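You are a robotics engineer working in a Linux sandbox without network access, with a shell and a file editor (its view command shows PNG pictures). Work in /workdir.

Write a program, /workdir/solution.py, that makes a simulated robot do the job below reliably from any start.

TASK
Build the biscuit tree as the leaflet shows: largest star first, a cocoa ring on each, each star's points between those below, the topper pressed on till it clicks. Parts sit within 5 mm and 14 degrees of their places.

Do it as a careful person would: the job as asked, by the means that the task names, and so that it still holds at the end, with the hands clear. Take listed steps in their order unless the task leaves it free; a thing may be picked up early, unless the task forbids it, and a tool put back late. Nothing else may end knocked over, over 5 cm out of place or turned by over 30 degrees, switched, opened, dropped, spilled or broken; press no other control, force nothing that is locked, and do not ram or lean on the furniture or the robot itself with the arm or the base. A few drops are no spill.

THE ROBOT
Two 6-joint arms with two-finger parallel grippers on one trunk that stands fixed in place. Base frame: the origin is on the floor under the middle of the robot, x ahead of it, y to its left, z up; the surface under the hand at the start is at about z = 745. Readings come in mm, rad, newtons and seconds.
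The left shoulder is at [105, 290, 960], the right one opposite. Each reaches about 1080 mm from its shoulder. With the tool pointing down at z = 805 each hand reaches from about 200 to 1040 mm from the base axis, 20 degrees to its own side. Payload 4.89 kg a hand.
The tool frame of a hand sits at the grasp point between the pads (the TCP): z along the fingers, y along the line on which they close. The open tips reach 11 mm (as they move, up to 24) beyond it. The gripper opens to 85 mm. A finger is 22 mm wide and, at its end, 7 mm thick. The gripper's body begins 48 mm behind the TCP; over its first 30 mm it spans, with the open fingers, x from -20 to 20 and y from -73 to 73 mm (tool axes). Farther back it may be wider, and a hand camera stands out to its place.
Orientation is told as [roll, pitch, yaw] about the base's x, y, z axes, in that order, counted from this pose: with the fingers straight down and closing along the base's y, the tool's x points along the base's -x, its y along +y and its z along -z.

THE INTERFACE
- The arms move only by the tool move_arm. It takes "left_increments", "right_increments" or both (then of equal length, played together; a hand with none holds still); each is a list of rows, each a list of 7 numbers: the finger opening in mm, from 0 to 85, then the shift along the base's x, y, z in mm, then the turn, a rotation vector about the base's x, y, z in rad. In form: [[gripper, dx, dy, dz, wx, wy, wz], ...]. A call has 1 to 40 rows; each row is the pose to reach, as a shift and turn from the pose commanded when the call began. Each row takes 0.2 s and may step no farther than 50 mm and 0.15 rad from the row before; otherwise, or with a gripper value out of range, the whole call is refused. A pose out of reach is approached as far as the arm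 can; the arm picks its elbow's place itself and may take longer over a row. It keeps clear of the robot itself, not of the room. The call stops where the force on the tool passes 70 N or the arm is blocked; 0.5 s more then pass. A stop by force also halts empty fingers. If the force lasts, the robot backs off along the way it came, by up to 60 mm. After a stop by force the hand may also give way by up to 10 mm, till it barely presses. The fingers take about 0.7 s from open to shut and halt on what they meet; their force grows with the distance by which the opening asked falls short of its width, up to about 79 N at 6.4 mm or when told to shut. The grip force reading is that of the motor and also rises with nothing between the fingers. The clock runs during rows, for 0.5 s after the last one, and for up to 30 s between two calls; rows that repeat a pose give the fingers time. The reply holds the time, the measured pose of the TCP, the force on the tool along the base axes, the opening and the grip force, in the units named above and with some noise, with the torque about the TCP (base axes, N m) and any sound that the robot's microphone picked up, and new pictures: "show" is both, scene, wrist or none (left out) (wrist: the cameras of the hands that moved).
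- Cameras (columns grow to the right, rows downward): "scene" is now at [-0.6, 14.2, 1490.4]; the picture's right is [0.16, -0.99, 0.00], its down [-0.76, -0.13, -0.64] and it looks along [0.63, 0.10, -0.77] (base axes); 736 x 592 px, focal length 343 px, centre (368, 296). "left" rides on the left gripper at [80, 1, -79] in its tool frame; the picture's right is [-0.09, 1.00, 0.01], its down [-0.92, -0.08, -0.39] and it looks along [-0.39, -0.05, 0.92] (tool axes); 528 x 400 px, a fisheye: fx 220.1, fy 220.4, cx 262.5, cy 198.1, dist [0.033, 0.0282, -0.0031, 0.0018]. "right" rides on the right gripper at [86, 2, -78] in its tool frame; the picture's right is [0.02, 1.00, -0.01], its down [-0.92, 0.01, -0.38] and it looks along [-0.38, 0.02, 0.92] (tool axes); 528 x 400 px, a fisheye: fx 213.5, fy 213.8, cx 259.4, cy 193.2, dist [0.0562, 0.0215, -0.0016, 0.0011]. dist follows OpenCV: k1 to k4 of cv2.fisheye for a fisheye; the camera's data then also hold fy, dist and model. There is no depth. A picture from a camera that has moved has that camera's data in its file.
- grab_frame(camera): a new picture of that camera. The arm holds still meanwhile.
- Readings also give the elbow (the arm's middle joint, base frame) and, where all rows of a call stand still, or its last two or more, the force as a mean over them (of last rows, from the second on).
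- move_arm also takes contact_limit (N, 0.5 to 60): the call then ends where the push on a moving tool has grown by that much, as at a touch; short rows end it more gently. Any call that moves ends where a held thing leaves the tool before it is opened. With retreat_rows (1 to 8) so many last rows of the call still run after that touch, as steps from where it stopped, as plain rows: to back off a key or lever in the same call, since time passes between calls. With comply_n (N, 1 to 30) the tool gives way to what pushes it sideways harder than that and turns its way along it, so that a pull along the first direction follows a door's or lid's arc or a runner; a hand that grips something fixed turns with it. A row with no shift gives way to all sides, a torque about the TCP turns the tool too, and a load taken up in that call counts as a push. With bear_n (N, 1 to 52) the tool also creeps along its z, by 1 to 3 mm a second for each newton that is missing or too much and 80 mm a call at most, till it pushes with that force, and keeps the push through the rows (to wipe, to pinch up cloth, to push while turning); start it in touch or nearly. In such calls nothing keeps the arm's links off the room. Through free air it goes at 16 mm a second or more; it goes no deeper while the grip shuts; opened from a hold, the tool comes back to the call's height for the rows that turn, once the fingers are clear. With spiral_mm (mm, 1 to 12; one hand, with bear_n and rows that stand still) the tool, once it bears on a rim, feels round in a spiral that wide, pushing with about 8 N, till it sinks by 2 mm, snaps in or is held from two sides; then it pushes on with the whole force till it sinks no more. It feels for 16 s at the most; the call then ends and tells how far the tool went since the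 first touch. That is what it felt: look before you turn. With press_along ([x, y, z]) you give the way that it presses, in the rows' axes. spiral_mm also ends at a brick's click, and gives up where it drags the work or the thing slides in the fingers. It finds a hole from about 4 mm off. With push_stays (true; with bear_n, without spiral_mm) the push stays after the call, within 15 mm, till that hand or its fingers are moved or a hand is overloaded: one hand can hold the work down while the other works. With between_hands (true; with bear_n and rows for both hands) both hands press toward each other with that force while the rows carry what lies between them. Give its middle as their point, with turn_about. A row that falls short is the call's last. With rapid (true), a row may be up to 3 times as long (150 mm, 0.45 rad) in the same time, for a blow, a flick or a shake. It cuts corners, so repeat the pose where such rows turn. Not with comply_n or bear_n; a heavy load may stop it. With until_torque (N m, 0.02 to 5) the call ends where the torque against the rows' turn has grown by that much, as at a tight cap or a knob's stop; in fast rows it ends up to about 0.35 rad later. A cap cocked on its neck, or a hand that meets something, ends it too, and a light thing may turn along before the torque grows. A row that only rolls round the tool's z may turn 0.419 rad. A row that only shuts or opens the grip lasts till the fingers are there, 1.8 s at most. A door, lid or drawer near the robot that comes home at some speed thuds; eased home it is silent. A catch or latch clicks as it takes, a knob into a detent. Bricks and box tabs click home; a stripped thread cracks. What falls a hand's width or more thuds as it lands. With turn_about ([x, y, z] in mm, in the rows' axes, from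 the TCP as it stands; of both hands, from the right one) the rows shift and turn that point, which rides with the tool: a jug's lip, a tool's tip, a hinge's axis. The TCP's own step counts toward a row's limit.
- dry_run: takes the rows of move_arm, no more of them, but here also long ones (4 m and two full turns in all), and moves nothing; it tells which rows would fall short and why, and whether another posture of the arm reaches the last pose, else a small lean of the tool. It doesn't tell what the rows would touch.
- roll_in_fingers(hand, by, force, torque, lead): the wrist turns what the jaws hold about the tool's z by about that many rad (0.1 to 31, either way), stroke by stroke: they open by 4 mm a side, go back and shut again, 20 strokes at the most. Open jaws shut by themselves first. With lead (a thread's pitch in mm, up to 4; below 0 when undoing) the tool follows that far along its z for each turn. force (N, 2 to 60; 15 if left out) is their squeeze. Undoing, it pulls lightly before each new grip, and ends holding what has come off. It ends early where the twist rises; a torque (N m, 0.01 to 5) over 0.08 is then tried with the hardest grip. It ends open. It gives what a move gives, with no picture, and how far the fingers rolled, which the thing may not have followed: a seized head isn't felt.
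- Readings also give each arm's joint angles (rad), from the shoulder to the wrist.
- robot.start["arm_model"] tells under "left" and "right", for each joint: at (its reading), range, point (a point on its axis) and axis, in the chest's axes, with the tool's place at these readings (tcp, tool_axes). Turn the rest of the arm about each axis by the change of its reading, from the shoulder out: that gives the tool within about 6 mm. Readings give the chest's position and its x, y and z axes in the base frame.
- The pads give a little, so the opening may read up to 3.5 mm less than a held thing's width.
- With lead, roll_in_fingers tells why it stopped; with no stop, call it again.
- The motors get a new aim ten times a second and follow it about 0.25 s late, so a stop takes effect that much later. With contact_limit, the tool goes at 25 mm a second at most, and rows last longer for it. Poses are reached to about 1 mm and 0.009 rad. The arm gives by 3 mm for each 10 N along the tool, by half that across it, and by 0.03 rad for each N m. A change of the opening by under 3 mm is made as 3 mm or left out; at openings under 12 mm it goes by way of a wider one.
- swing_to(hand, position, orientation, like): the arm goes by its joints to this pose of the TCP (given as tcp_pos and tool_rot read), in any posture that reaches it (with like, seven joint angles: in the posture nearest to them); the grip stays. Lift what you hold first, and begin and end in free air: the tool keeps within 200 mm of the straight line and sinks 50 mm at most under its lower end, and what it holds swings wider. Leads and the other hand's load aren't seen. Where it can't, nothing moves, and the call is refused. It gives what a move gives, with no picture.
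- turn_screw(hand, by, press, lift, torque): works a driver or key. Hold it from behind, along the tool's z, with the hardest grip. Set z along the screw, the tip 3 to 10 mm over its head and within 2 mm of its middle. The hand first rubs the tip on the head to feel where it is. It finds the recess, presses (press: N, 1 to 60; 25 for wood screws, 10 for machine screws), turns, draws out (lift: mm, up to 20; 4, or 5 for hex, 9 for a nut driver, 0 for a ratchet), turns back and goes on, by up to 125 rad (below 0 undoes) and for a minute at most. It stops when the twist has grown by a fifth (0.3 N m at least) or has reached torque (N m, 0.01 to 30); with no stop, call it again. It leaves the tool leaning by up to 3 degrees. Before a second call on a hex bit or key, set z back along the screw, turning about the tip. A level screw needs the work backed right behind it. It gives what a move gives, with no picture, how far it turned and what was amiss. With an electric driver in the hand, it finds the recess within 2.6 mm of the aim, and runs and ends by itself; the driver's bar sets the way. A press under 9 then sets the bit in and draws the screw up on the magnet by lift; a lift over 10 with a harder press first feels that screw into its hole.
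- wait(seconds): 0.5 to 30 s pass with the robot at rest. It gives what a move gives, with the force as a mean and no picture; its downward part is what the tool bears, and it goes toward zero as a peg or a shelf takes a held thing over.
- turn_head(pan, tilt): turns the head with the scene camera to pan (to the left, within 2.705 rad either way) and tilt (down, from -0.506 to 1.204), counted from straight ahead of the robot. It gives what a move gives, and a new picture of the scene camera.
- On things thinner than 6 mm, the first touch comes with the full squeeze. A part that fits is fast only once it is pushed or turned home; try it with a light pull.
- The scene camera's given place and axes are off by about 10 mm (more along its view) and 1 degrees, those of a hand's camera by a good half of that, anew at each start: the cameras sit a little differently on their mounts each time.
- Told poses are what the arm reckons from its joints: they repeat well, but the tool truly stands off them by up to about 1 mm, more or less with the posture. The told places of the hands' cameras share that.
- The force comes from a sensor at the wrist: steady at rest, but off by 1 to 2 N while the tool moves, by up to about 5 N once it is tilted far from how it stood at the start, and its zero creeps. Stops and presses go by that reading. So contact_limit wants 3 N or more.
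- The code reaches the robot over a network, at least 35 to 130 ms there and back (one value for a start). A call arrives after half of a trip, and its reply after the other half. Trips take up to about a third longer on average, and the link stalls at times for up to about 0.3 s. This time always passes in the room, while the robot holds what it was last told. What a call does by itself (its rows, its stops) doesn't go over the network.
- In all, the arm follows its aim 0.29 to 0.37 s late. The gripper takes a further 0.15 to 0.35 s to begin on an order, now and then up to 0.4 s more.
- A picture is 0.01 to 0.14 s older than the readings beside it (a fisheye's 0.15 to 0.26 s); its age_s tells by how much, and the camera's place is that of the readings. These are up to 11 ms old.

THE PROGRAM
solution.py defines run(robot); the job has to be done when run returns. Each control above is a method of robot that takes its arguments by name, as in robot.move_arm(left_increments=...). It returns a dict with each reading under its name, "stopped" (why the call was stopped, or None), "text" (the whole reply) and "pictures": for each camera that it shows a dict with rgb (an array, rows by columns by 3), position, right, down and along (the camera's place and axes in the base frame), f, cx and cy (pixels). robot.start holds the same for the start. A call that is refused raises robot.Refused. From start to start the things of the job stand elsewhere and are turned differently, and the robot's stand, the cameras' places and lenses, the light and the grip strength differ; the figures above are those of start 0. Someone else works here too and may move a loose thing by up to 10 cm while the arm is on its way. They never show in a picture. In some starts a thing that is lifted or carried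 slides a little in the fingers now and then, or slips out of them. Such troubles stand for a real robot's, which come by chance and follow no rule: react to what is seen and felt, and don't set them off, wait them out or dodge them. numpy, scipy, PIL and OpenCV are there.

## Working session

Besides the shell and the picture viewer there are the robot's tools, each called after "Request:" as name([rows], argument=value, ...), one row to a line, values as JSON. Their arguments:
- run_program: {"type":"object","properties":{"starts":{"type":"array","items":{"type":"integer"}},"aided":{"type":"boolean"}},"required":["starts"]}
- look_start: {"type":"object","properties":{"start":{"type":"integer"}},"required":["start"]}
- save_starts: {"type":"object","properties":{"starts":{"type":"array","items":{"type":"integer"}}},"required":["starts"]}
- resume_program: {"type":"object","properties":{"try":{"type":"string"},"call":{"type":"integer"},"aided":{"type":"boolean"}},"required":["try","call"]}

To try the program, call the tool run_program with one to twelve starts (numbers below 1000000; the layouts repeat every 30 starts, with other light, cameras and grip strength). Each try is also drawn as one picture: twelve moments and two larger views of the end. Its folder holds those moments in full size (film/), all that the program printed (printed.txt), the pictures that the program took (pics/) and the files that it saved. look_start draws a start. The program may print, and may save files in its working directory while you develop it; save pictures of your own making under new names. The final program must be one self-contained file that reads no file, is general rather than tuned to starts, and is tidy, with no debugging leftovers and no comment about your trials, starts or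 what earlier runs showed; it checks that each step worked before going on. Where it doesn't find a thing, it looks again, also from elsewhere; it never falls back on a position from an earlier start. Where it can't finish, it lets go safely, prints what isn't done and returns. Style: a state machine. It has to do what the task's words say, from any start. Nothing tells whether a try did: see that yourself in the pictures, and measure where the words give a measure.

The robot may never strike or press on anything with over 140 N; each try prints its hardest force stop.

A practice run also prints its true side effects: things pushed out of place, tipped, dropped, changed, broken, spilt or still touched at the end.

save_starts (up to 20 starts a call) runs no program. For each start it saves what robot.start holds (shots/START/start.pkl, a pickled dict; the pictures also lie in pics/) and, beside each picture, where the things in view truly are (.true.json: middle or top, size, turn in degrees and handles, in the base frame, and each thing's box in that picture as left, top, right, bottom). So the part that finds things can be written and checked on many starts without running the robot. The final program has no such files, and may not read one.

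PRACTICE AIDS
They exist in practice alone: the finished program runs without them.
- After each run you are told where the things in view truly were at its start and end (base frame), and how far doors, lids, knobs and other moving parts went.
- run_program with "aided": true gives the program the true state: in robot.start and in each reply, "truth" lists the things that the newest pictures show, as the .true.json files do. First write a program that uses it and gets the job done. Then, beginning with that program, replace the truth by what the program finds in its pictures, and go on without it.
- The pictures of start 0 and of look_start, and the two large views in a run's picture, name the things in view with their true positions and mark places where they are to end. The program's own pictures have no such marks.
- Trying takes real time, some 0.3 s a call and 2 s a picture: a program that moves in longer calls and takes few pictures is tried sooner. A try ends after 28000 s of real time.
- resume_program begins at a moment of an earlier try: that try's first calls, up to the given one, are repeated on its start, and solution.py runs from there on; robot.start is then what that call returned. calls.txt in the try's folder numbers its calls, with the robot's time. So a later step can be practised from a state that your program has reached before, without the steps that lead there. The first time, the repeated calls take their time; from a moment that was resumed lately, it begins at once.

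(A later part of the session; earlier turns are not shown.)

View /workdir/v/a.png

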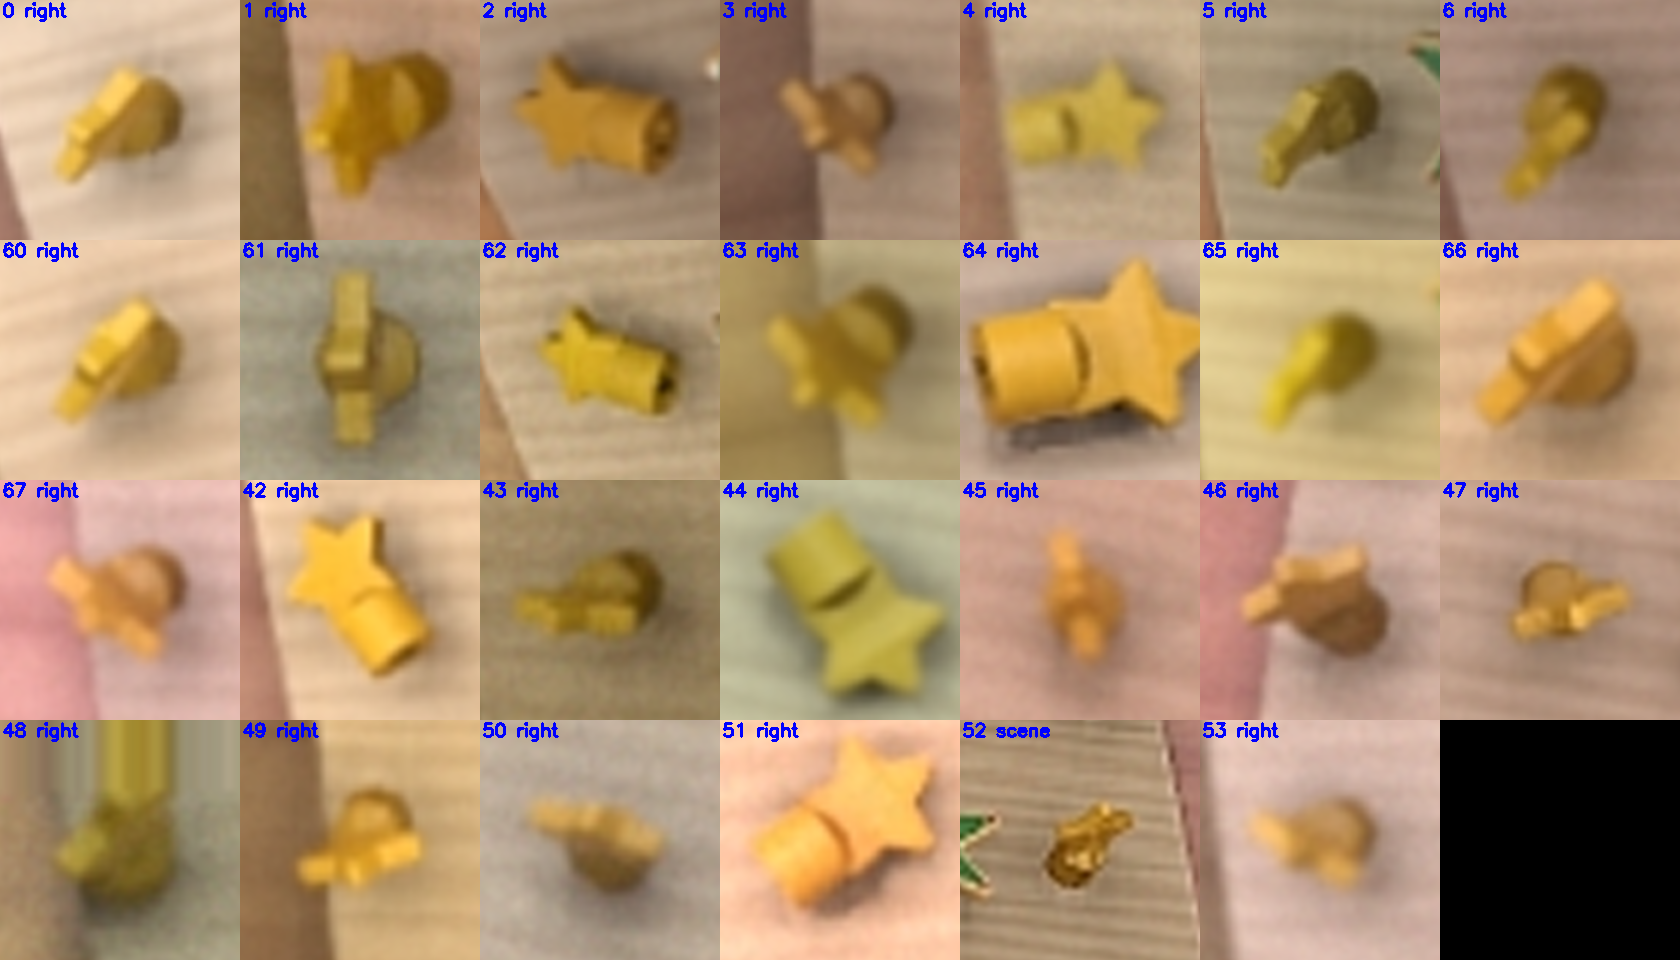

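```bash
cd /workdir && cat mk.sh && ls dev src && cat dev/faults.py dev/which.py && ls dev/p*.py && cat $(ls dev/p*.py | tail -1) && cat dev/hook.py dev/trace.py && cat ev.sh
```

```text
#!/bin/bash
# mk.sh [dev files...]
cd /workdir; cat src/*.py "$@" > solution.py; python3 -c "import ast;ast.parse(open('solution.py').read())"; wc -l solution.py
dev:
base.py
cam.py
e1.py
e10.py
e11.py
e12.py
e2.py
e20.py
e21.py
e22.py
e23.py
e3.py
e4.py
e5.py
e6.py
e7.py
e8.py
e9.py
ed.py
faults.py
hook.py
kin.py
lib.py
mont.py
p17.py
p20.py
t1.py
t10.py
t11.py
t12.py
t13.py
t14.py
t2.py
t20.py
t21.py
t22.py
t23.py
t24.py
t25.py
t26.py
t27.py
t28.py
t29.py
t3.py
t30.py
t31.py
t32.py
t33.py
t34.py
t35.py
t4.py
t5.py
t6.py
t7.py
t8.py
t9.py
trace.py
which.py

src:
a_head.py
b_vision.py
bb_views.py
c_hand.py
d_grips.py
e_build.py

# ---- fault injection
F=dict(plan={},until=99,skip=0,done=set())
def due(kind):
    key=(kind,B.stacked)
    if F['plan'].get(B.stacked)==kind and key not in F['done']:
        F['done'].add(key); dbg('FAULT',kind,B.stacked); return True
_take=Builder.take
def take(b):
    h,g=b.hand,b.grip
    if due('droop'):
        b.close_on(g.width,margin=g.margin,squeeze=g.squeeze); o=h.opening
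        for i in range(20):
            h.set_opening(o+4.2); h.set_opening(o,rows=3); dbg('  weak',o-g.width,h.squeeze)
            if 1.0<h.squeeze<1.7: break
            o+=0.12 if h.squeeze>=1.7 else -0.05
        b.note_hold(b.part); b.first_hold=b.held; h.go(h.aimed_place+18*UP,pace=5); return State.AIM
    if due('weak'):
        b.grip=replace(g,squeeze=1.0)
    r=_take(b)
    for kind,height in (('moved',2),('drop',45)):
        if due(kind):
            others=[p.top for p in b.loose]+b.posts
            rad=b.part.outer if isinstance(b.part,Star) else 13
            c=[b.part.top+d*direction(a) for d in (60,80,100) for a in range(0,360,15)]
            c=[p for p in c if apart(p,b.boards[h])<apart(b.part.top,b.boards[h])+10] or c
            spot=max(c,key=lambda p:min(apart(p+k*direction(h.heading),o) for o in others for k in (0,-40,-80)))
            p=h.place+at_height(spot,b.level(BOARD_HEIGHT+THICKNESS)+height+max(g.below,0))-b.carried().top
            h.go(h.place+50*UP); h.go(at_height(p,h.place[2])); h.go(p,pace=4,contact_limit=4)
            h.set_opening(h.opening+13,rows=3); h.go(h.place+60*UP,pace=10)
    return r
Builder.take=take
_thread=Builder.thread
def thread(b):
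    h=b.hand
    if due('miss'): h.go(h.aimed_place+4.5*direction(h.heading+90))
    if due('twist'): 
        t=b.carried().top; h.go(h.aimed_place,h.heading+20); h.go(h.place+t-b.carried().top)
    if due('fall'): h.go(h.aimed_place-40*UP,pace=6); h.set_opening(h.opening+13,rows=3)
    return _thread(b)
Builder.thread=thread
_choose=Builder.choose
def choose(b):
    if b.stacked>=F['until']: b.stacked=18
    return _choose(b)
Builder.choose=choose
_run=run
def run(robot):
    F['plan'],F['until']=PLANS[which(robot)]
    _run(robot)
STARTS={0: [572, 456, 1084], 1: [674, 255, 1031], 2: [713, 293, 999], 3: [478, 374, 1049], 4: [624, 251, 1057], 5: [584, 194, 1022], 6: [554, 82, 1103], 7: [574, 245, 1004], 8: [657, 436, 990], 9: [698, 358, 1016], 10: [598, 332, 1003], 11: [553, 91, 1016]}
def which(robot): return min(STARTS,key=lambda k:np.linalg.norm(np.subtract(STARTS[k],robot.start["left_tcp_pos"])))
dev/p17.py
dev/p20.py
PLANS={0:({3:'drop'},99),1:({9:'moved'},99),2:({15:'drop'},99),3:({},99),4:({10:'drop'},99),5:({14:'moved'},99),6:({16:'drop'},99),7:({8:'drop'},99),8:({13:'miss'},99),9:({12:'miss'},99),10:({16:'twist'},99),11:({17:'drop'},99)}

# ================= dev hooks
import pickle, time, traceback
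np.set_printoptions(suppress=True, precision=2, linewidth=200)
LOG=[]; OUT=open('out.txt','w'); STATE={'clock':0,'truth':None,'n':0}
def dbg(*a): print('%6.1f #%d'%(STATE['clock'],STATE['n']),*[round(float(x),2) if isinstance(x,(float,np.floating)) else x for x in a],file=OUT,flush=True)
class Spy:
    def __init__(s,r): s._r=r; s.start=r.start; s.Refused=r.Refused
    def __getattr__(s,k):
        f=getattr(s._r,k)
        def g(**kw):
            r=f(**kw); STATE['n']+=1
            STATE['clock']=r.get('clock',STATE['clock'])
            if r.get('truth'): STATE['truth']=r['truth']
            h=[l for l in r.get('text','').splitlines() if l.startswith('heard')]
            if r.get('stopped') or h: dbg('   !!',k,r.get('stopped'),h)
            STATE['text']=r.get('text')
            return r
        return g
_look=Hand.look
def look(self):
    import sys
    STATE['truth']=None
    v=_look(self)
    LOG.append(dict(n=STATE['n'],tag=sys._getframe(1).f_code.co_name,side=self.side,mount=self.mount.copy(),place=self.place.copy(),axes=self.axes.copy(),gap=self.gap,truth=STATE['truth'],cam={k:x for k,x in v.picture.items() if k!='rgb'}))
    return v
Hand.look=look
_go=Hand.go
ERR=[]
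def go(self,place,heading=None,lean=None,**kw):
    h=self.heading if heading is None else heading; l=self.lean if lean is None else lean; d=np.linalg.norm(place-self.place)
    r=_go(self,place,heading,lean,**kw)
    ERR.append((d,*(self.place-place),*np.degrees(Rotation.from_matrix(self.axes@attitude(h,l).T).as_rotvec())))
    if np.linalg.norm(self.place-place)>1.5: dbg('   go error',self.side,self.place-place,self.force)
    return r
Hand.go=go
def save(**kw): pickle.dump(dict(log=LOG,err=ERR,**kw),open('log.pkl','wb'))
def tr(p):
    T=STATE['truth']
    if not T or p is None: return ''
    kind='star bis' if isinstance(p,Star) else 'ring'
    c=[t for t in T if kind in t['name']]
    if not c: return ''
    t=min(c,key=lambda t:np.linalg.norm(np.array(t['centre'])+UP*4.3-p.top))
    return 'TRUE d=%s dyaw=%.0f tilt=%s'%(np.round(np.array(t['centre'])+UP*4.3-p.top,1),wrap(t['yaw']+30-p.yaw,60) if kind!='ring' else wrap(t['yaw']-p.yaw,45),t['tilt'])
def short(p): return None if p is None else '%s %s yaw %.1f sl %s'%(type(p).__name__,np.round(p.top,1),p.yaw%60,np.round(p.slope,1))
def wrapm(cls,name,after):
    f=getattr(cls,name)
    def g(self,*a,**k):
        pre=self.carried() if name=='see_held' else None
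        if name.upper() in State.__members__: STATE['state']=name
        try: r=f(self,*a,**k)
        except Trouble as e:
            if name.upper() in State.__members__: dbg('TROUBLE',name,self.stacked,e,self.hand.side,self.hand.place,'h',self.hand.heading,'gf',self.hand.squeeze)
            raise
        after(self,r,a,pre); return r
    setattr(cls,name,g)
def _held(b,r,a,pre):
    big=np.linalg.norm(r.top-pre.top)>2.5 or abs(r.yaw-pre.yaw)>4 or np.abs(r.slope).max()>4
    dbg('  SLID' if big else '  held','d',np.round(r.top-pre.top,1),'dyaw',r.yaw-pre.yaw,'sl',np.round(r.slope,1),'gf',b.hand.squeeze,tr(r))
wrapm(Builder,'see_held',_held)
AFTER=dict(
 survey=lambda b,r: dbg('survey scale %.3f'%b.scale,'rack',b.rack_z,'yaw',b.table_yaw,'disc',b.disc,len(b.loose)),
 choose=lambda b,r: dbg('CHOOSE',b.stacked,short(b.part)),
 locate=lambda b,r: dbg('  located',short(b.part),tr(b.part)),
 aim=lambda b,r: dbg('  aim',b.hand.side,'h',b.hand.heading,'disc',b.disc),
 check=lambda b,r: dbg('  check' if r is State.CHOOSE else '  RECHECK',r.name,tr(replace(b.part,top=b.seat-UP*THICKNESS*b.scale)) if b.part else ''),
 search=lambda b,r: dbg('SEARCHED',len(b.loose),'of',18-b.stacked,[short(p) for p in b.loose if min(np.linalg.norm(p.top-q) for q in b.posts)>4]),
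 recover=lambda b,r: dbg('RECOVER ->',r.name),
 set_topper=lambda b,r: dbg('  set foot-tip',b.hand.place+b.hand.axes@b.held-b.tip),
 finish=lambda b,r: dbg('FINISH',b.stacked,b.topper_home))
for st in State:
    if st is not State.END: wrapm(Builder,st.name.lower(),lambda b,r,a,pre,n=st.name.lower(): AFTER.get(n,lambda b,r:0)(b,r))
wrapm(Builder,'see_topper',lambda b,r,a,pre: dbg('  topper',r and (r.foot-UP*b.level(BOARD_HEIGHT),r.axis)))

_press=Hand.press
def press(self,most):
    rec=[]; send=self.send
    def spy(rows): send(rows); rec.append('%.1f:%.0f'%(self.place[2]-B.tip[2],self.force[2]))
    self.send=spy; _press(self,most); del self.send; dbg('  press',self.clicked,self.gap,' '.join(rec[:1]+rec[-4:]))
Hand.press=press
JAW=[]
wrapm(Hand,'set_opening',lambda h,r,a,pre: JAW.append((h.opening,h.gap,h.squeeze)))
_pinch=Hand.pinch
def pinch(self,width,**k):
    JAW.clear(); r=_pinch(self,width,**k)
    dbg('  pinch',B.stacked,self.side,'h %.0f w %.1f'%(self.heading,width),' '.join('%+.2f/%+.1f:%.1f'%(o-width,g-width,f) for o,g,f in JAW[1::2] if f>0.25),r); return r
Hand.pinch=pinch
B=None
_look2=Hand.look
def look2(self):
    v=_look2(self); LOG[-1]['tag']=STATE.get('state')
    p=B.carried() if B.taken_at and isinstance(B.held,tuple) else B.part
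    LOG[-1].update(k=B.stacked,disc=B.disc,heading=self.heading,lean=self.lean,part=p and (type(p).__name__,dict(vars(p))))
    return v
Hand.look=look2
def run(robot):
    global B
    B=Builder(Spy(robot))
    try: B.run()
    except Exception: dbg(traceback.format_exc()); dbg('FAIL',traceback.format_exc().splitlines()[-1]); print('exception')
    save(scale=B.scale,rack=B.rack_z,**{h.side:(h.mount,B.rack_z) for h in B.hands})
#!/bin/bash
# events of a run
./show.sh $1 'FAULT|TROUBLE|SLID|RECHECK|SEARCHED|FINISH|FAIL|heard|left the tool|blocked|press |set foot' 400 | sed -E 's/; the commanded pose[^[]*//; s/move_arm (stopped in)?//' | cut -c1-${2:-170}
```

```bash
cd /workdir && cat src/a_head.py src/c_hand.py
```

```text
"""Builds the biscuit tree: stars from large to small, a ring on each, the topper last.

The hands lean so that their cameras look straight down past the fingertips. In that
attitude a biscuit can be held by its edge and carried all the way down the dowel.
Lengths are in mm and angles in degrees.
"""
import math
from dataclasses import dataclass, replace
from enum import Enum, auto
from functools import partial
from itertools import combinations

import cv2
import numpy as np
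from scipy.ndimage import map_coordinates
from scipy.optimize import least_squares
from scipy.spatial.transform import Rotation

UP = np.array([0.0, 0.0, 1.0])

# Proportions of the kit; the survey measures the scale that goes with them.
TIERS = 9
MEAN_STAR_SIZE = 23.87
THICKNESS = 8.45
RING_RADIUS = 12.9
DISC_RADIUS = 62.0
DISC_HEIGHT = 18.9
DOWEL_HEIGHT = 167.0
RACK_HEIGHT = 46.3
BOARD_HEIGHT = 9.3
SOCKET_RADIUS = 10.7
SOCKET_HEIGHT = 17.1
SOCKET_DEPTH = 13.5
PLATE_MIDDLE = 29.7
PLATE_RADIUS = 17.9
PLATE_THICKNESS = 6.2
ROUGH_TABLE_Z = 745.0


def direction(heading):
    return np.array([math.cos(math.radians(heading)), math.sin(math.radians(heading)), 0.0])


def bearing(vector):
    return math.degrees(math.atan2(vector[1], vector[0]))


def wrap(angle, period=360.0):
    return (angle + period / 2) % period - period / 2


def apart(a, b):
    """Distance between two places as seen from above."""
    return math.hypot(a[0] - b[0], a[1] - b[1])


def at_height(place, z):
    return np.array([place[0], place[1], z])


# ---------------------------------------------------------------- moving

FINGERS_DOWN = np.diag([-1.0, 1.0, -1.0])
WIDE_OPEN = 85.0
WRIST_LENGTH = 242.0
WRIST_OFFSET = 127.0
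WRIST_LINK = 100.0
ARM_REACH = 785.0
MOST_ROLL = 167.0
LONGEST_TURN = 150.0
ROOM_TO_FOLD = 370.0
LEAST_JAW_STEP = 3.2
MOST_BITE = 1.0


class Trouble(Exception):
    """A step did not go as it should."""


def attitude(heading, lean):
    """Tool axes with the fingers leaning toward `heading` and the camera on top."""
    return Rotation.from_euler("yz", [lean, heading - 180], degrees=True).as_matrix() @ FINGERS_DOWN


def finger_corner(gap):
    """The lowest corner of the leaning fingers, in the tool frame."""
    return np.array([-11.0, 0.0, math.sqrt(57.15 ** 2 - (gap / 2 - 5.7) ** 2) - 32.7])


class Hand:
    def __init__(self, robot, side):
        self.robot, self.side = robot, side
        self.outward = 1 if side == "left" else -1
        self.foot = np.add(robot.start["chest position"], robot.start["arm_model"][side]["point"][0])
        self.mount = np.zeros(6)
        self.opening = WIDE_OPEN
        self.clicked = False
        self.read(robot.start)
        self.aimed_place, self.aimed_axes = self.place, self.axes
        self.heading, self.lean = (bearing(self.axes[:, 1]) + 90) % 360, 0.0

    def read(self, reply):
        self.place = np.array(reply[f"{self.side}_tcp_pos"], float)
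        self.axes = Rotation.from_euler("xyz", reply[f"{self.side}_tool_rot"]).as_matrix() @ FINGERS_DOWN
        self.force = np.array(reply[f"{self.side}_wrist_force"], float)
        self.gap = reply[f"{self.side}_finger_gap"]
        self.squeeze = reply[f"{self.side}_grasp_force"]
        self.stopped = reply["stopped"]
        heard = " ".join(line for line in reply["text"].splitlines() if line.startswith("heard"))
        self.clicked |= "snap" in heard or "click" in heard

    @property
    def holds(self):
        return self.squeeze > 0.6

    def send(self, rows, **options):
        rows = [[float(value) for value in row] for row in rows]
        self.read(self.robot.move_arm(**{f"{self.side}_increments": rows}, **options))

    def inward(self, turn):
        """The heading that is turned by `turn` from straight ahead toward the other arm."""
        return 180 + self.outward * (180 - turn)

    def posture(self, place, heading, lean):
        """Where the forearm would end, and a measure of how far the pose strains the arm's limits."""
        along = attitude(heading, lean)[:, 2]
        wrist = place - WRIST_LENGTH * along
        radius = max(apart(wrist, self.foot), WRIST_OFFSET)
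        swing = bearing(wrist - self.foot) + self.outward * math.degrees(math.asin(WRIST_OFFSET / radius))
        across = direction(swing + 90)
        link = np.cross(along, across)
        forearm = wrist - WRIST_LINK * link / np.linalg.norm(link) + self.outward * WRIST_OFFSET * across
        folded = ROOM_TO_FOLD - radius
        stretched = 5 * (np.linalg.norm(forearm - self.foot) - ARM_REACH)
        twisted = 20 * (abs(heading - swing - 180) - MOST_ROLL)
        return forearm, sum(max(0.0, excess) for excess in (folded, stretched, twisted))

    def go(self, place, heading=None, lean=None, pace=45.0, **options):
        """Moves along a line, easing in and out; `pace` is the longest step. False if it was stopped."""
        shift = place - self.aimed_place
        begin = np.array([self.heading, self.lean])
        end = np.array([self.heading if heading is None else heading, self.lean if lean is None else lean])
        if np.linalg.norm(end - begin) > LONGEST_TURN:
            halfway = (place - shift / 2, *(begin + end) / 2)
            return self.go(*halfway, pace, **options) and self.go(place, *end, pace, **options)
        count = min(39, math.ceil(1.5 * max(np.linalg.norm(shift) / pace, np.linalg.norm(end - begin) / 7.0, 0.1)))
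        rows = []
        for time in np.arange(1, count + 1) / count:
            share = time * time * (3 - 2 * time)
            turn = Rotation.from_matrix(attitude(*(begin + share * (end - begin))) @ self.aimed_axes.T)
            rows.append([self.opening, *(share * shift), *turn.as_rotvec()])
        self.send(rows + rows[-1:], **options)
        miss = self.place - place
        if not self.stopped and np.linalg.norm(miss) < 3:
            self.aimed_place, self.aimed_axes = place + 0.2 * miss, attitude(*end)
            self.heading, self.lean = end
            return True
        self.aimed_place = self.place
        if np.linalg.norm(end - begin) > 0.1 or not self.stopped:
            self.aimed_axes = self.axes
            self.heading = (bearing(self.axes[:, 1]) + 90) % 360
            self.lean = math.degrees(math.atan2(self.axes[2, 0], -self.axes[2, 2]))
        if not options:
            raise Trouble(f"the {self.side} hand did not get where it was sent")
        return False

    def set_opening(self, opening, rows=1):
        self.opening = min(max(opening, 0.0), WIDE_OPEN)
        self.send([[self.opening, 0, 0, 0, 0, 0, 0]] * rows)

    def pinch(self, width, margin, squeeze):
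        """Closes on a brittle thing in steps finer than the jaws make in one go. False if nothing is there.

        It starts `margin` wider than `width` and ends at the grip force `squeeze`. The jaws are
        never asked for more than MOST_BITE under what they read, so weak ones settle for less.
        """
        opening = width + margin
        for _ in range(60):
            self.set_opening(opening + MOST_BITE + LEAST_JAW_STEP)
            self.set_opening(opening, rows=3)
            if self.stopped:
                continue
            bite_left = MOST_BITE - (self.gap - opening)
            if bite_left < 0.25 and self.squeeze > 1.2:
                squeeze *= 0.88
            if self.squeeze >= squeeze:
                return True
            if self.gap < width - margin - 2:
                break
            if bite_left > 0.12:
                opening -= np.clip(bite_left - 0.3, 0.12, 0.6)
            elif self.squeeze < 0.3:
                opening -= 0.02
        return False

    def press(self, most):
        """Pushes down harder and harder till something clicks, and eases off again."""
        depth = 0.0
        while not self.clicked and self.force[2] < most and depth < most:
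            self.send([[self.opening, 0, 0, -1.0, 0, 0, 0]] * 2)
            depth += 1.0
        self.send([[self.opening, 0, 0, depth, 0, 0, 0]] * 2)

    def look(self):
        return View(self.robot.grab_frame(camera=self.side)["pictures"][self.side], self.mount)
```

```bash
cd /workdir && cat src/e_build.py
```

```text
# ---------------------------------------------------------------- the job

ROOM_ON_LEFT = 640.0
MOST_PRESS = 34.0
MOST_SETBACKS = 8
LARGE_TIERS = 4


class State(Enum):
    FIND_STAND = auto()
    SURVEY = auto()
    CHOOSE = auto()
    LOCATE = auto()
    REACH = auto()
    TAKE = auto()
    AIM = auto()
    THREAD = auto()
    CHECK = auto()
    FIND_TOPPER = auto()
    STAND_TOPPER = auto()
    TAKE_TOPPER = auto()
    SET_TOPPER = auto()
    PRESS_TOPPER = auto()
    RECOVER = auto()
    PUT_BACK = auto()
    INSPECT = auto()
    SEARCH = auto()
    FINISH = auto()
    END = auto()


class Builder:
    """The state machine. Each state is the method of the same name and returns the next state."""

    def __init__(self, robot):
        self.robot = robot
        self.hands = [Hand(robot, "left"), Hand(robot, "right")]
        self.hand = self.hands[0]
        self.scale = 1.0
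        self.rack_z = ROUGH_TABLE_Z + RACK_HEIGHT
        self.table_middle, self.table_yaw = None, 0.0
        self.disc = None
        self.boards, self.posts = {}, []
        self.shapes, self.loose = [], []
        self.stacked = 0
        self.topper, self.topper_home = None, False
        self.part = self.grip = self.held = self.first_hold = self.taken_at = None
        self.setbacks, self.failed_headings = 0, []

    def run(self):
        state = State.FIND_STAND
        while state is not State.END:
            try:
                state = getattr(self, state.name.lower())()
            except (Trouble, self.robot.Refused) as trouble:
                print(f"{state.name}: {trouble}")
                self.setbacks += 1
                if state is State.FINISH:
                    state = State.END
                else:
                    state = State.RECOVER if self.setbacks <= MOST_SETBACKS else State.FINISH

    # ---- heights and places

    def level(self, height):
        """The z of a height above the table in the kit's proportions."""
        return self.rack_z + (height - RACK_HEIGHT) * self.scale

    def nearest_level(self, z, heights):
        nearest = min((self.level(height) for height in heights), key=lambda level: abs(level - z))
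        return nearest if abs(nearest - z) < 5 else z

    @property
    def tip(self):
        return at_height(self.disc, self.level(DISC_HEIGHT + DOWEL_HEIGHT))

    @property
    def travel_z(self):
        return self.level(DISC_HEIGHT + DOWEL_HEIGHT) + 45

    @property
    def seat(self):
        """Where the top of the next biscuit belongs."""
        return at_height(self.disc, self.level(DISC_HEIGHT + THICKNESS * (self.stacked + 1)))

    @property
    def wanted_yaw(self):
        return self.table_yaw + 30.0 * (self.stacked // 2)

    @property
    def room_below(self):
        """How far the fingers may reach under the next biscuit when it is on the tree."""
        return THICKNESS - 3 if self.stacked and self.stacked % 2 == 0 else -1.0

    @property
    def next_is_heavy(self):
        return self.stacked in range(0, 2 * LARGE_TIERS, 2)

    def facing(self, hand):
        return self.table_yaw + hand.inward(85)

    def hand_for(self, place):
        return self.hands[0 if (place - self.table_middle) @ direction(self.table_yaw + 90) > 0 else 1]

    # ---- moving about

    def past_wall(self, forearm):
        """How much too near the forearm is to the wall at the table's left end."""
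        return max(0.0, (forearm - self.table_middle) @ direction(self.table_yaw + 90) - ROOM_ON_LEFT)

    def awkwardness(self, place, heading, lean):
        """Least where the hand faces the stand and the arm has room."""
        forearm, strain = self.hand.posture(at_height(place, self.travel_z) - 15 * direction(heading), heading, lean)
        failures = sum(abs(heading - failed) < 15 for failed in self.failed_headings)
        return abs(heading - self.facing(self.hand)) + strain + 3 * self.past_wall(forearm) + 40 * failures

    def best_heading(self, place, lean, first, step):
        """The least awkward of the headings `first` + n * `step`."""
        return min(np.arange(first % step, 360, step), key=lambda heading: self.awkwardness(place, heading, lean))

    def crowding(self, points):
        """How deep the points reach into what stands around the chosen part."""
        things = [(post, 8.0) for post in self.posts] + [(self.seat, DISC_RADIUS), (self.tip, 30.0)]
        things += [(part.top, part.outer + 4 if isinstance(part, Star) else RING_RADIUS) for part in self.loose]
        return sum(max(0.0, min(radius + 10 - apart(point, top), top[2] + 4 - point[2]))
                   for top, radius in things if np.linalg.norm(at_height(top, self.part.top[2]) - self.part.top) > 6
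                   for point in points)

    def travel(self, hand, place, heading, lean):
        """Up, across above the dowel's tip, and down."""
        z = max(self.travel_z, place[2])
        if apart(hand.place, place) > 25 or abs(heading - hand.heading) > 20:
            if hand.place[2] < z - 10:
                hand.go(at_height(hand.aimed_place, z))
            hand.go(at_height(place, z), heading, lean)
        if np.linalg.norm(place - hand.place) > 1.5 or (heading, lean) != (hand.heading, hand.lean):
            hand.go(place, heading, lean)

    def rest(self, hand):
        hand.opening = WIDE_OPEN
        self.travel(hand, at_height(self.boards[hand], self.travel_z + 15), hand.inward(100), 25.0)

    def work_with(self, hand):
        if hand is not self.hand:
            self.rest(self.hand)
            self.hand = hand
        return hand

    # ---- looking

    def look_around(self, hand, middle, poses):
        """Pictures of a place from poses given as (turn inward, lean, height over the racks)."""
        views = []
        for turn, lean, height in poses:
            heading = hand.inward(turn)
            place = at_height(middle, self.rack_z + height) - (30 + lean) * direction(heading)
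            place[1] -= self.past_wall(hand.posture(place, heading, lean)[0])
            hand.go(place, heading, lean)
            views.append(hand.look())
        return views

    def scan(self, hand):
        """Pictures of a hand's half of the table, from other places after each setback."""
        self.rest(self.work_with(hand))
        middle = 0.75 * self.boards[hand] + 0.25 * self.table_middle
        middle += 25 * min(self.setbacks, 3) * direction(137 * self.setbacks)
        return self.look_around(hand, middle, ((100, 30, 190), (160, 5, 190), (110, 10, 230), (40, 5, 190)))

    def see_stand(self, view, doubt=0.0):
        """Notes where the stand is, unless that is within `doubt` of where it was."""
        disc = follow_disc(view, self.disc, self.scale)
        if disc is None or apart(disc, self.disc) > 3:
            disc = find_disc(view, self.disc[2], self.scale)
        if disc is None:
            raise Trouble("the stand was not seen")
        if apart(disc, self.disc) > doubt:
            self.disc = disc

    def visit_stand(self):
        """Looks at the stand from straight above, where a wrong height does no harm."""
        hand, heading = self.hand, self.facing(self.hand)
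        hand.opening = WIDE_OPEN
        self.travel(hand, self.tip + 50 * UP - 30 * direction(heading), heading, FLANK_LEAN)
        self.see_stand(hand.look())

    def see_topper(self, middle):
        hand = self.hand
        heading = self.table_yaw + hand.inward(105 + 12 * self.setbacks)
        self.travel(hand, middle + 70 * UP - 35 * direction(heading), heading, 40.0)
        views = [hand.look()]
        hand.go(middle + 70 * UP - 5 * direction(heading), lean=0.0)
        views.append(hand.look())
        near = [spot for spot in spot_toppers(views[0], middle[2]) if apart(spot.top, middle) < 35]
        return measure_topper(views, near[0].top, self.scale) if near else None

    # ---- the part in the hand

    def close_on(self, width, **pinch):
        hand = self.hand
        if not hand.pinch(width, **pinch):
            raise Trouble("the fingers found nothing")
        self.taken_at = (hand.aimed_place, hand.heading)

    def let_go(self):
        self.hand.set_opening(self.hand.opening + 13, rows=2)
        self.taken_at = None

    def reach_down(self, place):
        if not self.hand.go(place, pace=5, contact_limit=4):
            raise Trouble("the fingers met something on the way down")

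    def feel_down(self, place, width):
        """Touches what a part lies on, then rises so far that the fingers can close to `width`."""
        hand = self.hand
        hand.go(place - 14 * UP, pace=1.5, contact_limit=4)
        if hand.place[2] > place[2] + 3:
            raise Trouble("the fingers met something on the way down")
        growth = hand.axes @ (finger_corner(hand.opening) - finger_corner(width))
        hand.go(hand.place + (growth[2] + 1.0) * UP)

    def note_hold(self, part):
        self.held = (part, self.hand.place, self.hand.axes, self.hand.heading)

    def carried(self):
        """Where the held part is by now, if it has not slid."""
        part, place, axes, heading = self.held
        turn = Rotation.from_matrix(self.hand.axes @ axes.T)
        normal = (turn * Rotation.from_rotvec([*part.slope, 0.0], degrees=True)).apply(UP)
        return replace(part, top=self.hand.place + turn.apply(part.top - place),
                       yaw=part.yaw + self.hand.heading - heading,
                       slope=tuple(np.degrees(np.arcsin(np.cross(UP, normal)[:2]))))

    def sag(self, part):
        """By what angle the part hangs down ahead of the fingers."""
        return direction(self.hand.heading + 90)[:2] @ part.slope

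    def see_held(self, view):
        expected = self.carried()
        if isinstance(expected, Star):
            part = follow_star(view, expected)
        else:
            part = follow_ring(view, expected, self.scale, CIRCLE[abs(CIRCLE @ direction(self.hand.heading)) > 0.55])
        if part is None:
            raise Trouble("the biscuit is not in the fingers as it should be")
        self.note_hold(part)
        if self.sag(part) < -9:
            raise Trouble("the star is tipped up in the fingers")
        return part

    def see_socket(self):
        """Checks that the foot of the held topper is still at its place in the tool frame."""
        hand = self.hand
        expected = hand.place + hand.axes @ self.held
        foot = follow_socket(hand.look(), expected, self.scale)
        if foot is None or apart(foot, expected) > 3.5:
            raise Trouble("the topper is not in the fingers as it should be")

    # ---- states: getting to know the table

    def find_stand(self):
        if self.setbacks:
            for hand in self.hands:
                ahead = hand.foot + [400 + 30 * self.setbacks, -130 * hand.outward, 0]
                self.travel(hand, at_height(ahead, self.travel_z + 70), hand.inward(110), 35.0)
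        views = [hand.look() for hand in self.hands]
        views.append(View(self.robot.grab_frame(camera="scene")["pictures"]["scene"]))
        for view in views:
            self.disc = self.table_middle = find_disc(view, self.level(DISC_HEIGHT), self.scale)
            if self.disc is not None:
                return State.SURVEY
        raise Trouble("the stand was not seen")

    def survey_board(self, hand):
        """Measures a hand's camera on the biscuits of its board. Gives them and their height."""
        views = [hand.look()]
        tops = [part.top for part in find_biscuits(views[0], self.rack_z) if self.hand_for(part.top) is hand]
        if len(tops) < 4:
            raise Trouble(f"the {hand.side} board was not seen")
        self.boards[hand] = np.mean(tops, axis=0)
        middle = self.boards[hand] + 20 * min(self.setbacks, 1) * direction(137 * self.setbacks)
        poses = ((125, 48, 110), (125, 5, 160), (45, 10, 150), (95, 45, 110), (100, 25, 190))
        views += self.look_around(hand, middle, poses) + self.scan(hand)
        mount, z = hand.mount, self.rack_z
        for _ in range(2):
            groups = group_sightings([View(view.picture, mount) for view in views], partial(find_biscuits, z=z))
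            if len(groups) < 4:
                raise Trouble(f"the {hand.side} board was not seen")
            mount, z, miss = adjust_mount(groups, mount, z)
        if miss > 0.6:
            raise Trouble(f"the pictures of the {hand.side} board do not agree")
        hand.mount = mount
        return [group[0][1] for group in groups
                if self.hand_for(group[0][1].top) is hand and abs(triangulate(group)[2] - z) < 8], z

    def survey(self):
        for hand in self.hands:
            beside = self.disc + [-30, 330 * hand.outward, 0]
            self.travel(hand, at_height(beside, self.rack_z + 250), hand.inward(160), 5.0)
        (left, left_z), (right, right_z) = (self.survey_board(hand) for hand in self.hands)
        stars = sorted((part for part in left + right if isinstance(part, Star)), key=lambda star: -star.girth)
        rows = [sorted((part for part in parts if isinstance(part, Ring)), key=lambda ring: ring.top[1])
                for parts in (left, right)]
        if len(stars) != TIERS or min(len(row) for row in rows) < 3:
            raise Trouble("not all biscuits were seen")
        for row in rows:
            yaw = np.median([bearing(b.top - a.top) for a, b in combinations(row, 2)]) - 90
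            for ring in row:
                ring.yaw = yaw
        self.table_yaw = np.mean([row[0].yaw for row in rows])
        self.shapes, self.loose = stars, left + right
        self.posts = [part.top for part in self.loose]
        self.rack_z = (left_z + right_z) / 2
        self.scale = np.mean([star.size for star in stars]) / MEAN_STAR_SIZE
        self.disc = at_height(self.disc, self.level(DISC_HEIGHT))
        self.setbacks, self.failed_headings = 0, []
        return State.CHOOSE

    # ---- states: one biscuit

    def choose(self):
        if self.stacked == 2 * TIERS:
            return State.FIND_TOPPER
        if self.stacked % 2:
            fitting = sorted((part for part in self.loose if isinstance(part, Ring)),
                             key=lambda ring: apart(ring.top, self.disc) + 20 * abs(ring.top[2] - self.rack_z))
        else:
            fitting = [part for part in self.loose if isinstance(part, Star) and self.tier(part) == self.stacked // 2]
        if not fitting:
            raise Trouble("the next biscuit was not found")
        self.part = fitting[0]
        self.loose.remove(self.part)
        return State.LOCATE

    def tier(self, star):
        return int(np.argmin([abs(shape.girth - star.girth) for shape in self.shapes]))

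    def grips(self):
        """The ways to take the chosen part; where it lies flat the fingers stay above its bottom."""
        if isinstance(self.part, Star):
            grips = star_grips(self.part, self.scale)
        else:
            grips = ring_grips(self.scale, self.tip[2] - self.seat[2])
        on_tree = apart(self.part.top, self.disc) < DISC_RADIUS
< truncated lines 344-370 >
...     view = hand.look()
        if isinstance(self.part, Ring):
            part = follow_ring(view, self.part, self.scale)
        else:
            part = follow_star(view, self.part)
            if part:
                part = measure_star(view, replace(self.part, top=lay(view, part, self.part.top[2]).top, yaw=part.yaw))
        if part is None or (isinstance(part, Star) and self.tier(part) > self.stacked // 2):
            raise Trouble("the biscuit is not where it was")
        self.part = part
        return State.REACH

    def reach(self):
        hand = self.hand
        self.grip, heading = min(self.ways_to_grip(), key=lambda way: self.grip_cost(way) + abs(way[1] - hand.heading))
        grip, place = self.grip, self.grip_place(self.grip, heading)
        above = place + (22 + max(0.0, self.rack_z - self.part.top[2])) * UP
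        hand.opening = min(grip.width + 11, WIDE_OPEN)
        hand.go(above, heading, grip.lean, pace=10)
        if grip.below > 0:
            self.reach_down(place)
        else:
            self.feel_down(place, grip.width)
        return State.TAKE

    def take(self):
        """Pinches and lifts a little; a star that sags is set down again and pinched more firmly."""
        hand, grip = self.hand, self.grip
        place = hand.aimed_place
        for firmness in (1.0, 1.3, 1.5):
            self.close_on(grip.width, margin=grip.margin, squeeze=firmness * grip.squeeze)
            self.note_hold(self.part)
            self.first_hold = self.held
            hand.go(place + 7 * UP, pace=0.7 if self.next_is_heavy else 3)
            if self.sag(self.see_held(hand.look())) < self.sag(self.part) + 2:
                break
            hand.go(place, pace=3)
        hand.go(place + 18 * UP, pace=5)
        return State.AIM

    def aim(self):
        hand, part = self.hand, self.carried()
        if isinstance(part, Star):
            first, step, radius = hand.heading + self.wanted_yaw - part.yaw, 60.0, part.outer
        else:
            first, step, radius = self.facing(hand), 10.0, RING_RADIUS
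        heading = self.best_heading(self.disc, hand.lean, first, step)
        aside = (2.2 * radius + 25) * direction(heading - 90 * hand.outward)
        self.travel(hand, self.tip + 50 * UP - 80 * direction(heading) + aside, heading, hand.lean)
        view = hand.look()
        part = self.see_held(view)
        self.see_stand(view, doubt=5.0)
        for near_enough in (0.7, 0.7, 0.8, 1.0, 1.2, 1.4):
            clearance = 7 + radius * math.sin(math.radians(max(self.sag(part), 0.0)))
            miss = self.tip + (THICKNESS + clearance) * UP - part.top
            twist = wrap(self.wanted_yaw - part.yaw, 60) if isinstance(part, Star) else 0.0
            if np.linalg.norm(miss[:2]) < near_enough and abs(twist) < 2:
                return State.THREAD
            if miss[2] > 3:
                hand.go(hand.place + miss[2] * UP)
                miss[2] = 0.0
            hand.go(hand.place + miss, hand.heading + twist, pace=25)
            part = self.see_held(hand.look())
        raise Trouble("the biscuit does not stay over the dowel")

    def level_on_tip(self):
        """Rests a sagging star on the dowel's tip and lowers the fingers to its height."""
        hand = self.hand
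        hand.go(hand.place + self.tip + 3 * UP - self.carried().top, pace=5)
        self.held = self.first_hold
        hand.go(hand.place + self.tip - 3 * UP - self.carried().top, pace=3)

    def thread(self):
        hand, grip = self.hand, self.grip
        if self.sag(self.carried()) > 15:
            self.level_on_tip()
        corner_z = self.seat[2] - THICKNESS * self.scale - min(grip.below - 1, self.room_below)
        place = at_height(hand.aimed_place, corner_z - (hand.axes @ finger_corner(grip.width))[2])
        if isinstance(self.part, Star) and hand.place[2] > place[2] + 45:
            hand.go(hand.aimed_place - (self.carried().top[2] - self.tip[2] + 6) * UP, pace=3, contact_limit=4)
            self.see_held(hand.look())
        arrived = any(hand.go(place, pace=6, contact_limit=4) or hand.place[2] < place[2] + 10 for _ in range(2))
        if not arrived:
            raise Trouble("the biscuit did not go down the dowel")
        self.let_go()
        hand.go(hand.place + 16 * UP, pace=8)
        hand.opening = WIDE_OPEN
        hand.go(self.checking_place(hand.heading), pace=15)
        return State.CHECK

    def checking_place(self, heading):
        return self.seat + 58 * UP - 50 * direction(heading)

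    def check(self):
        view = self.hand.look()
        if self.stacked % 2:
            if not is_cocoa(view, self.seat, self.scale):
                return State.SEARCH
        else:
            shape = replace(self.shapes[self.stacked // 2], top=self.seat)
            found = (follow_star(view, replace(shape, yaw=self.wanted_yaw + turn)) for turn in (0, 15, -15, 30))
            self.part = next((star for star in found if star and apart(star.top, self.seat) < 5), None)
            if self.part is None or is_cocoa(view, self.seat, self.scale):
                return State.SEARCH
            if abs(wrap(self.part.yaw - self.wanted_yaw, 60)) > 6 and self.setbacks < MOST_SETBACKS:
                self.setbacks += 1
                self.part = replace(shape, yaw=self.part.yaw)
                return State.LOCATE
        self.stacked += 1
        self.setbacks, self.failed_headings = 0, []
        return State.CHOOSE

    # ---- states: the topper

    def find_topper(self):
        for hand in reversed(self.hands):
            views = self.scan(hand)
            for z, reach in ((self.level(BOARD_HEIGHT + 15), 700), (self.tip[2] + 8, 15)):
                for group in group_sightings(views, partial(spot_toppers, z=z)):
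                    middle = triangulate(group)
                    if abs(middle[2] - z) > 25 or apart(middle, self.disc) > reach:
                        continue
                    self.topper = self.see_topper(at_height(middle, z))
                    if self.topper and z > self.tip[2]:
                        return State.PRESS_TOPPER
                    if self.topper:
                        return State.TAKE_TOPPER if self.topper.axis[2] > 0.9 else State.STAND_TOPPER
        raise Trouble("the topper was not found")

    def free_spot(self, behind):
        """A place on the hand's board with no post near it or under the low hand behind it."""
        posts = [post for post in self.posts if self.hand_for(post) is self.hand]
        hull = cv2.convexHull(np.float32(posts)[:, :2].copy())

        def room(spot):
            points = [spot + reach * behind for reach in (0, 60, 110, 150)]
            return min(min(cv2.pointPolygonTest(hull, tuple(point[:2]), True) + 45,
                           *(apart(point, post) for post in posts)) for point in points)

        steps = range(-150, 151, 10)
        return max((self.boards[self.hand] + [x, y, 0] for x in steps for y in steps), key=room)

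    def stand_topper(self):
        """Takes the lying topper by its side points, tips it upright and sets it on the board."""
        hand, topper = self.hand, self.topper
        points = topper.foot + (PLATE_MIDDLE + 0.31 * PLATE_RADIUS) * self.scale * topper.axis
        width = 1.95 * PLATE_RADIUS * self.scale
        inward = self.table_yaw + hand.inward(90)
        tip_heading = bearing(topper.axis)
        if abs(wrap(tip_heading - hand.inward(125))) < 90:
            heading, lean, last_heading, last_lean = tip_heading % 360, -32.0, inward, 63.0
        else:
            heading, lean, last_heading, last_lean = (tip_heading + 180) % 360, 45.0, (inward + 180) % 360, -50.0
        place = points - attitude(heading, lean) @ (finger_corner(width) * [np.sign(lean), 1, 1])
        hand.opening = width + 12
        self.travel(hand, place + 45 * UP, heading, lean)
        self.feel_down(place, width)
        self.close_on(width, **TOPPER_PINCH)
        offset = hand.axes.T @ (topper.foot - hand.place)
        hand.go(hand.place + 70 * UP, pace=20)
        spot = at_height(self.free_spot(-direction(inward)), self.level(BOARD_HEIGHT))
        place = spot - attitude(last_heading, last_lean) @ offset
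        if apart(hand.place, self.boards[hand]) > 180:
            self.travel(hand, place + 75 * UP, last_heading, 0.0)
        hand.go(place + 75 * UP, last_heading, 0.0)
        hand.go(place + 45 * UP, last_heading, last_lean)
        hand.go(place - 5 * UP, pace=1.5, contact_limit=4)
        self.let_go()
        hand.go(hand.place + 60 * UP, pace=12)
        hand.opening = WIDE_OPEN
        self.topper = self.see_topper(spot + 15 * UP)
        if self.topper is None or self.topper.axis[2] < 0.9:
            raise Trouble("the topper does not stand")
        return State.TAKE_TOPPER

    def take_topper(self):
        hand, topper = self.hand, self.topper
        foot = at_height(topper.foot + 21 * topper.axis, self.nearest_level(topper.foot[2], (0, BOARD_HEIGHT)))
        heading = self.best_heading(foot, 0.0, topper.yaw, 180.0)
        width = 2 * SOCKET_RADIUS * self.scale
        reach = (finger_corner(width)[2] + 5) * UP
        hand.opening = width + 18
        self.travel(hand, foot + reach + 50 * UP, heading, 0.0)
        if all(apart(spot.top, foot) > 10 for spot in spot_toppers(hand.look(), foot[2] + 20)):
            raise Trouble("the topper is not where it was")
        self.reach_down(foot + reach)
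        self.close_on(width, **TOPPER_PINCH)
        self.held = hand.axes.T @ (foot - hand.place) * [1, 0, 1]
        hand.go(hand.aimed_place + 20 * UP, pace=5)
        self.see_socket()
        return State.SET_TOPPER

    def set_topper(self):
        """Lowers the socket over the dowel's tip, trying a little to each side if it meets the rim."""
        hand = self.hand
        heading = self.table_yaw + hand.inward(90)
        reach = -attitude(heading, 0.0) @ self.held
        self.travel(hand, self.tip + reach + 25 * UP - 80 * direction(heading), heading, 0.0)
        self.see_stand(hand.look())
        hand.clicked = False
        for ahead, aside in ((0, 0), (2, 0), (-2, 0), (0, 2), (0, -2), (4, 0), (-4, 0)):
            tip = self.tip + ahead * direction(heading) + aside * direction(heading + 90)
            hand.go(tip + reach + 6 * UP, pace=25)
            hand.go(tip + reach - (SOCKET_DEPTH - 1) * UP, pace=0.8, contact_limit=3.5)
            self.see_socket()
            if hand.place[2] < (tip + reach)[2] - 8:
                self.let_go()
                self.topper = Topper(tip - SOCKET_DEPTH * UP, Rotation.from_euler("z", heading, degrees=True))
                return State.PRESS_TOPPER
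            hand.go(tip + reach + 6 * UP, pace=5)
        raise Trouble("the topper did not go onto the dowel")

    def press_topper(self):
        """Presses on the socket's shoulders with a finger on each side of the plate."""
        hand = self.hand
        gap = PLATE_THICKNESS + 3.5
        shoulders = self.tip[2] + (SOCKET_HEIGHT - SOCKET_DEPTH) * self.scale
        place = at_height(self.topper.foot, shoulders + finger_corner(gap)[2])
        self.travel(hand, place + 8 * UP, self.best_heading(place, 0.0, self.topper.yaw, 180.0), 0.0)
        if not hand.clicked:
            hand.set_opening(gap, rows=2)
            if hand.go(place - 5 * UP, pace=1.5, contact_limit=4) and not hand.clicked:
                raise Trouble("the topper is not on the dowel")
            hand.press(MOST_PRESS)
            hand.go(hand.place + 4 * UP)
            hand.set_opening(45.0, rows=2)
        hand.go(hand.place + 50 * UP, pace=12)
        self.topper_home = hand.clicked
        return State.FINISH

    # ---- states: when something went wrong

    def recover(self):
        if not self.shapes:
            return State.FIND_STAND
        hand = self.hand
        hand.read(self.robot.wait(seconds=1.0))
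        if self.taken_at and hand.holds:
            return State.AIM if self.stacked < 2 * TIERS and self.setbacks % 2 else State.PUT_BACK
        if not self.taken_at:
            self.failed_headings.append(hand.heading)
        self.let_go()
        hand.go(at_height(hand.place, max(hand.place[2], self.travel_z + 15)), pace=25)
        return State.INSPECT if self.stacked < 2 * TIERS else State.FIND_TOPPER

    def set_down(self):
        """Brings the held part back to where it lay, however it has slid in the fingers."""
        hand = self.hand
        place, heading = self.taken_at
        hand.go(at_height(hand.place, self.travel_z + 15))
        if self.stacked < 2 * TIERS:
            hand.go(hand.place, lean=np.clip(hand.lean + self.sag(self.carried()), 15.0, FLAT_LEAN))
            self.travel(hand, at_height(place, self.travel_z), heading, hand.lean)
            place = hand.place + self.part.top - self.carried().top
        self.travel(hand, at_height(place, self.travel_z), heading, hand.lean)
        hand.go(place + 30 * UP)
        hand.go(place - 2 * UP, pace=2, contact_limit=4)
        self.let_go()
        hand.go(hand.place + 30 * UP, pace=10)

    def put_back(self):
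        self.set_down()
        return State.LOCATE if self.stacked < 2 * TIERS else State.FIND_TOPPER

    def inspect(self):
        """Goes to look whether the lost biscuit has slid down the dowel."""
        self.visit_stand()
        self.travel(self.hand, self.checking_place(self.hand.heading), self.hand.heading, FLANK_LEAN)
        return State.CHECK

    def search(self):
        """Takes stock of the loose biscuits, be they on a post, on a board or on the table."""
        self.loose = []
        heights = (RACK_HEIGHT, DISC_HEIGHT + THICKNESS, BOARD_HEIGHT + THICKNESS, THICKNESS)
        for hand in sorted(self.hands, key=lambda other: other is not self.hand):
            views = self.scan(hand)
            for level in map(self.level, heights):
                for group in group_sightings(views, partial(find_biscuits, z=level, scale=self.scale)):
                    z = triangulate(group)[2]
                    part = lay(*group[0], self.nearest_level(z, heights))
                    known = any(apart(part.top, other.top) < 15 for other in self.loose)
                    if abs(z - level) < 10 and apart(part.top, self.disc) > 15 and not known:
                        self.loose.append(replace(part, yaw=self.table_yaw) if isinstance(part, Ring) else part)
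        return State.CHOOSE

    def finish(self):
        if self.topper_home:
            print("The tree is built and the topper has clicked.")
        else:
            print(f"Not done: {2 * TIERS - self.stacked} biscuits are not on the tree, and the topper has not clicked.")
        if self.taken_at and self.hand.holds:
            self.set_down()
        if self.hand in self.boards:
            self.hand.go(at_height(self.hand.place, max(self.hand.place[2], self.travel_z + 15)), pace=25)
            self.rest(self.hand)
        return State.END


def run(robot):
    Builder(robot).run()
```

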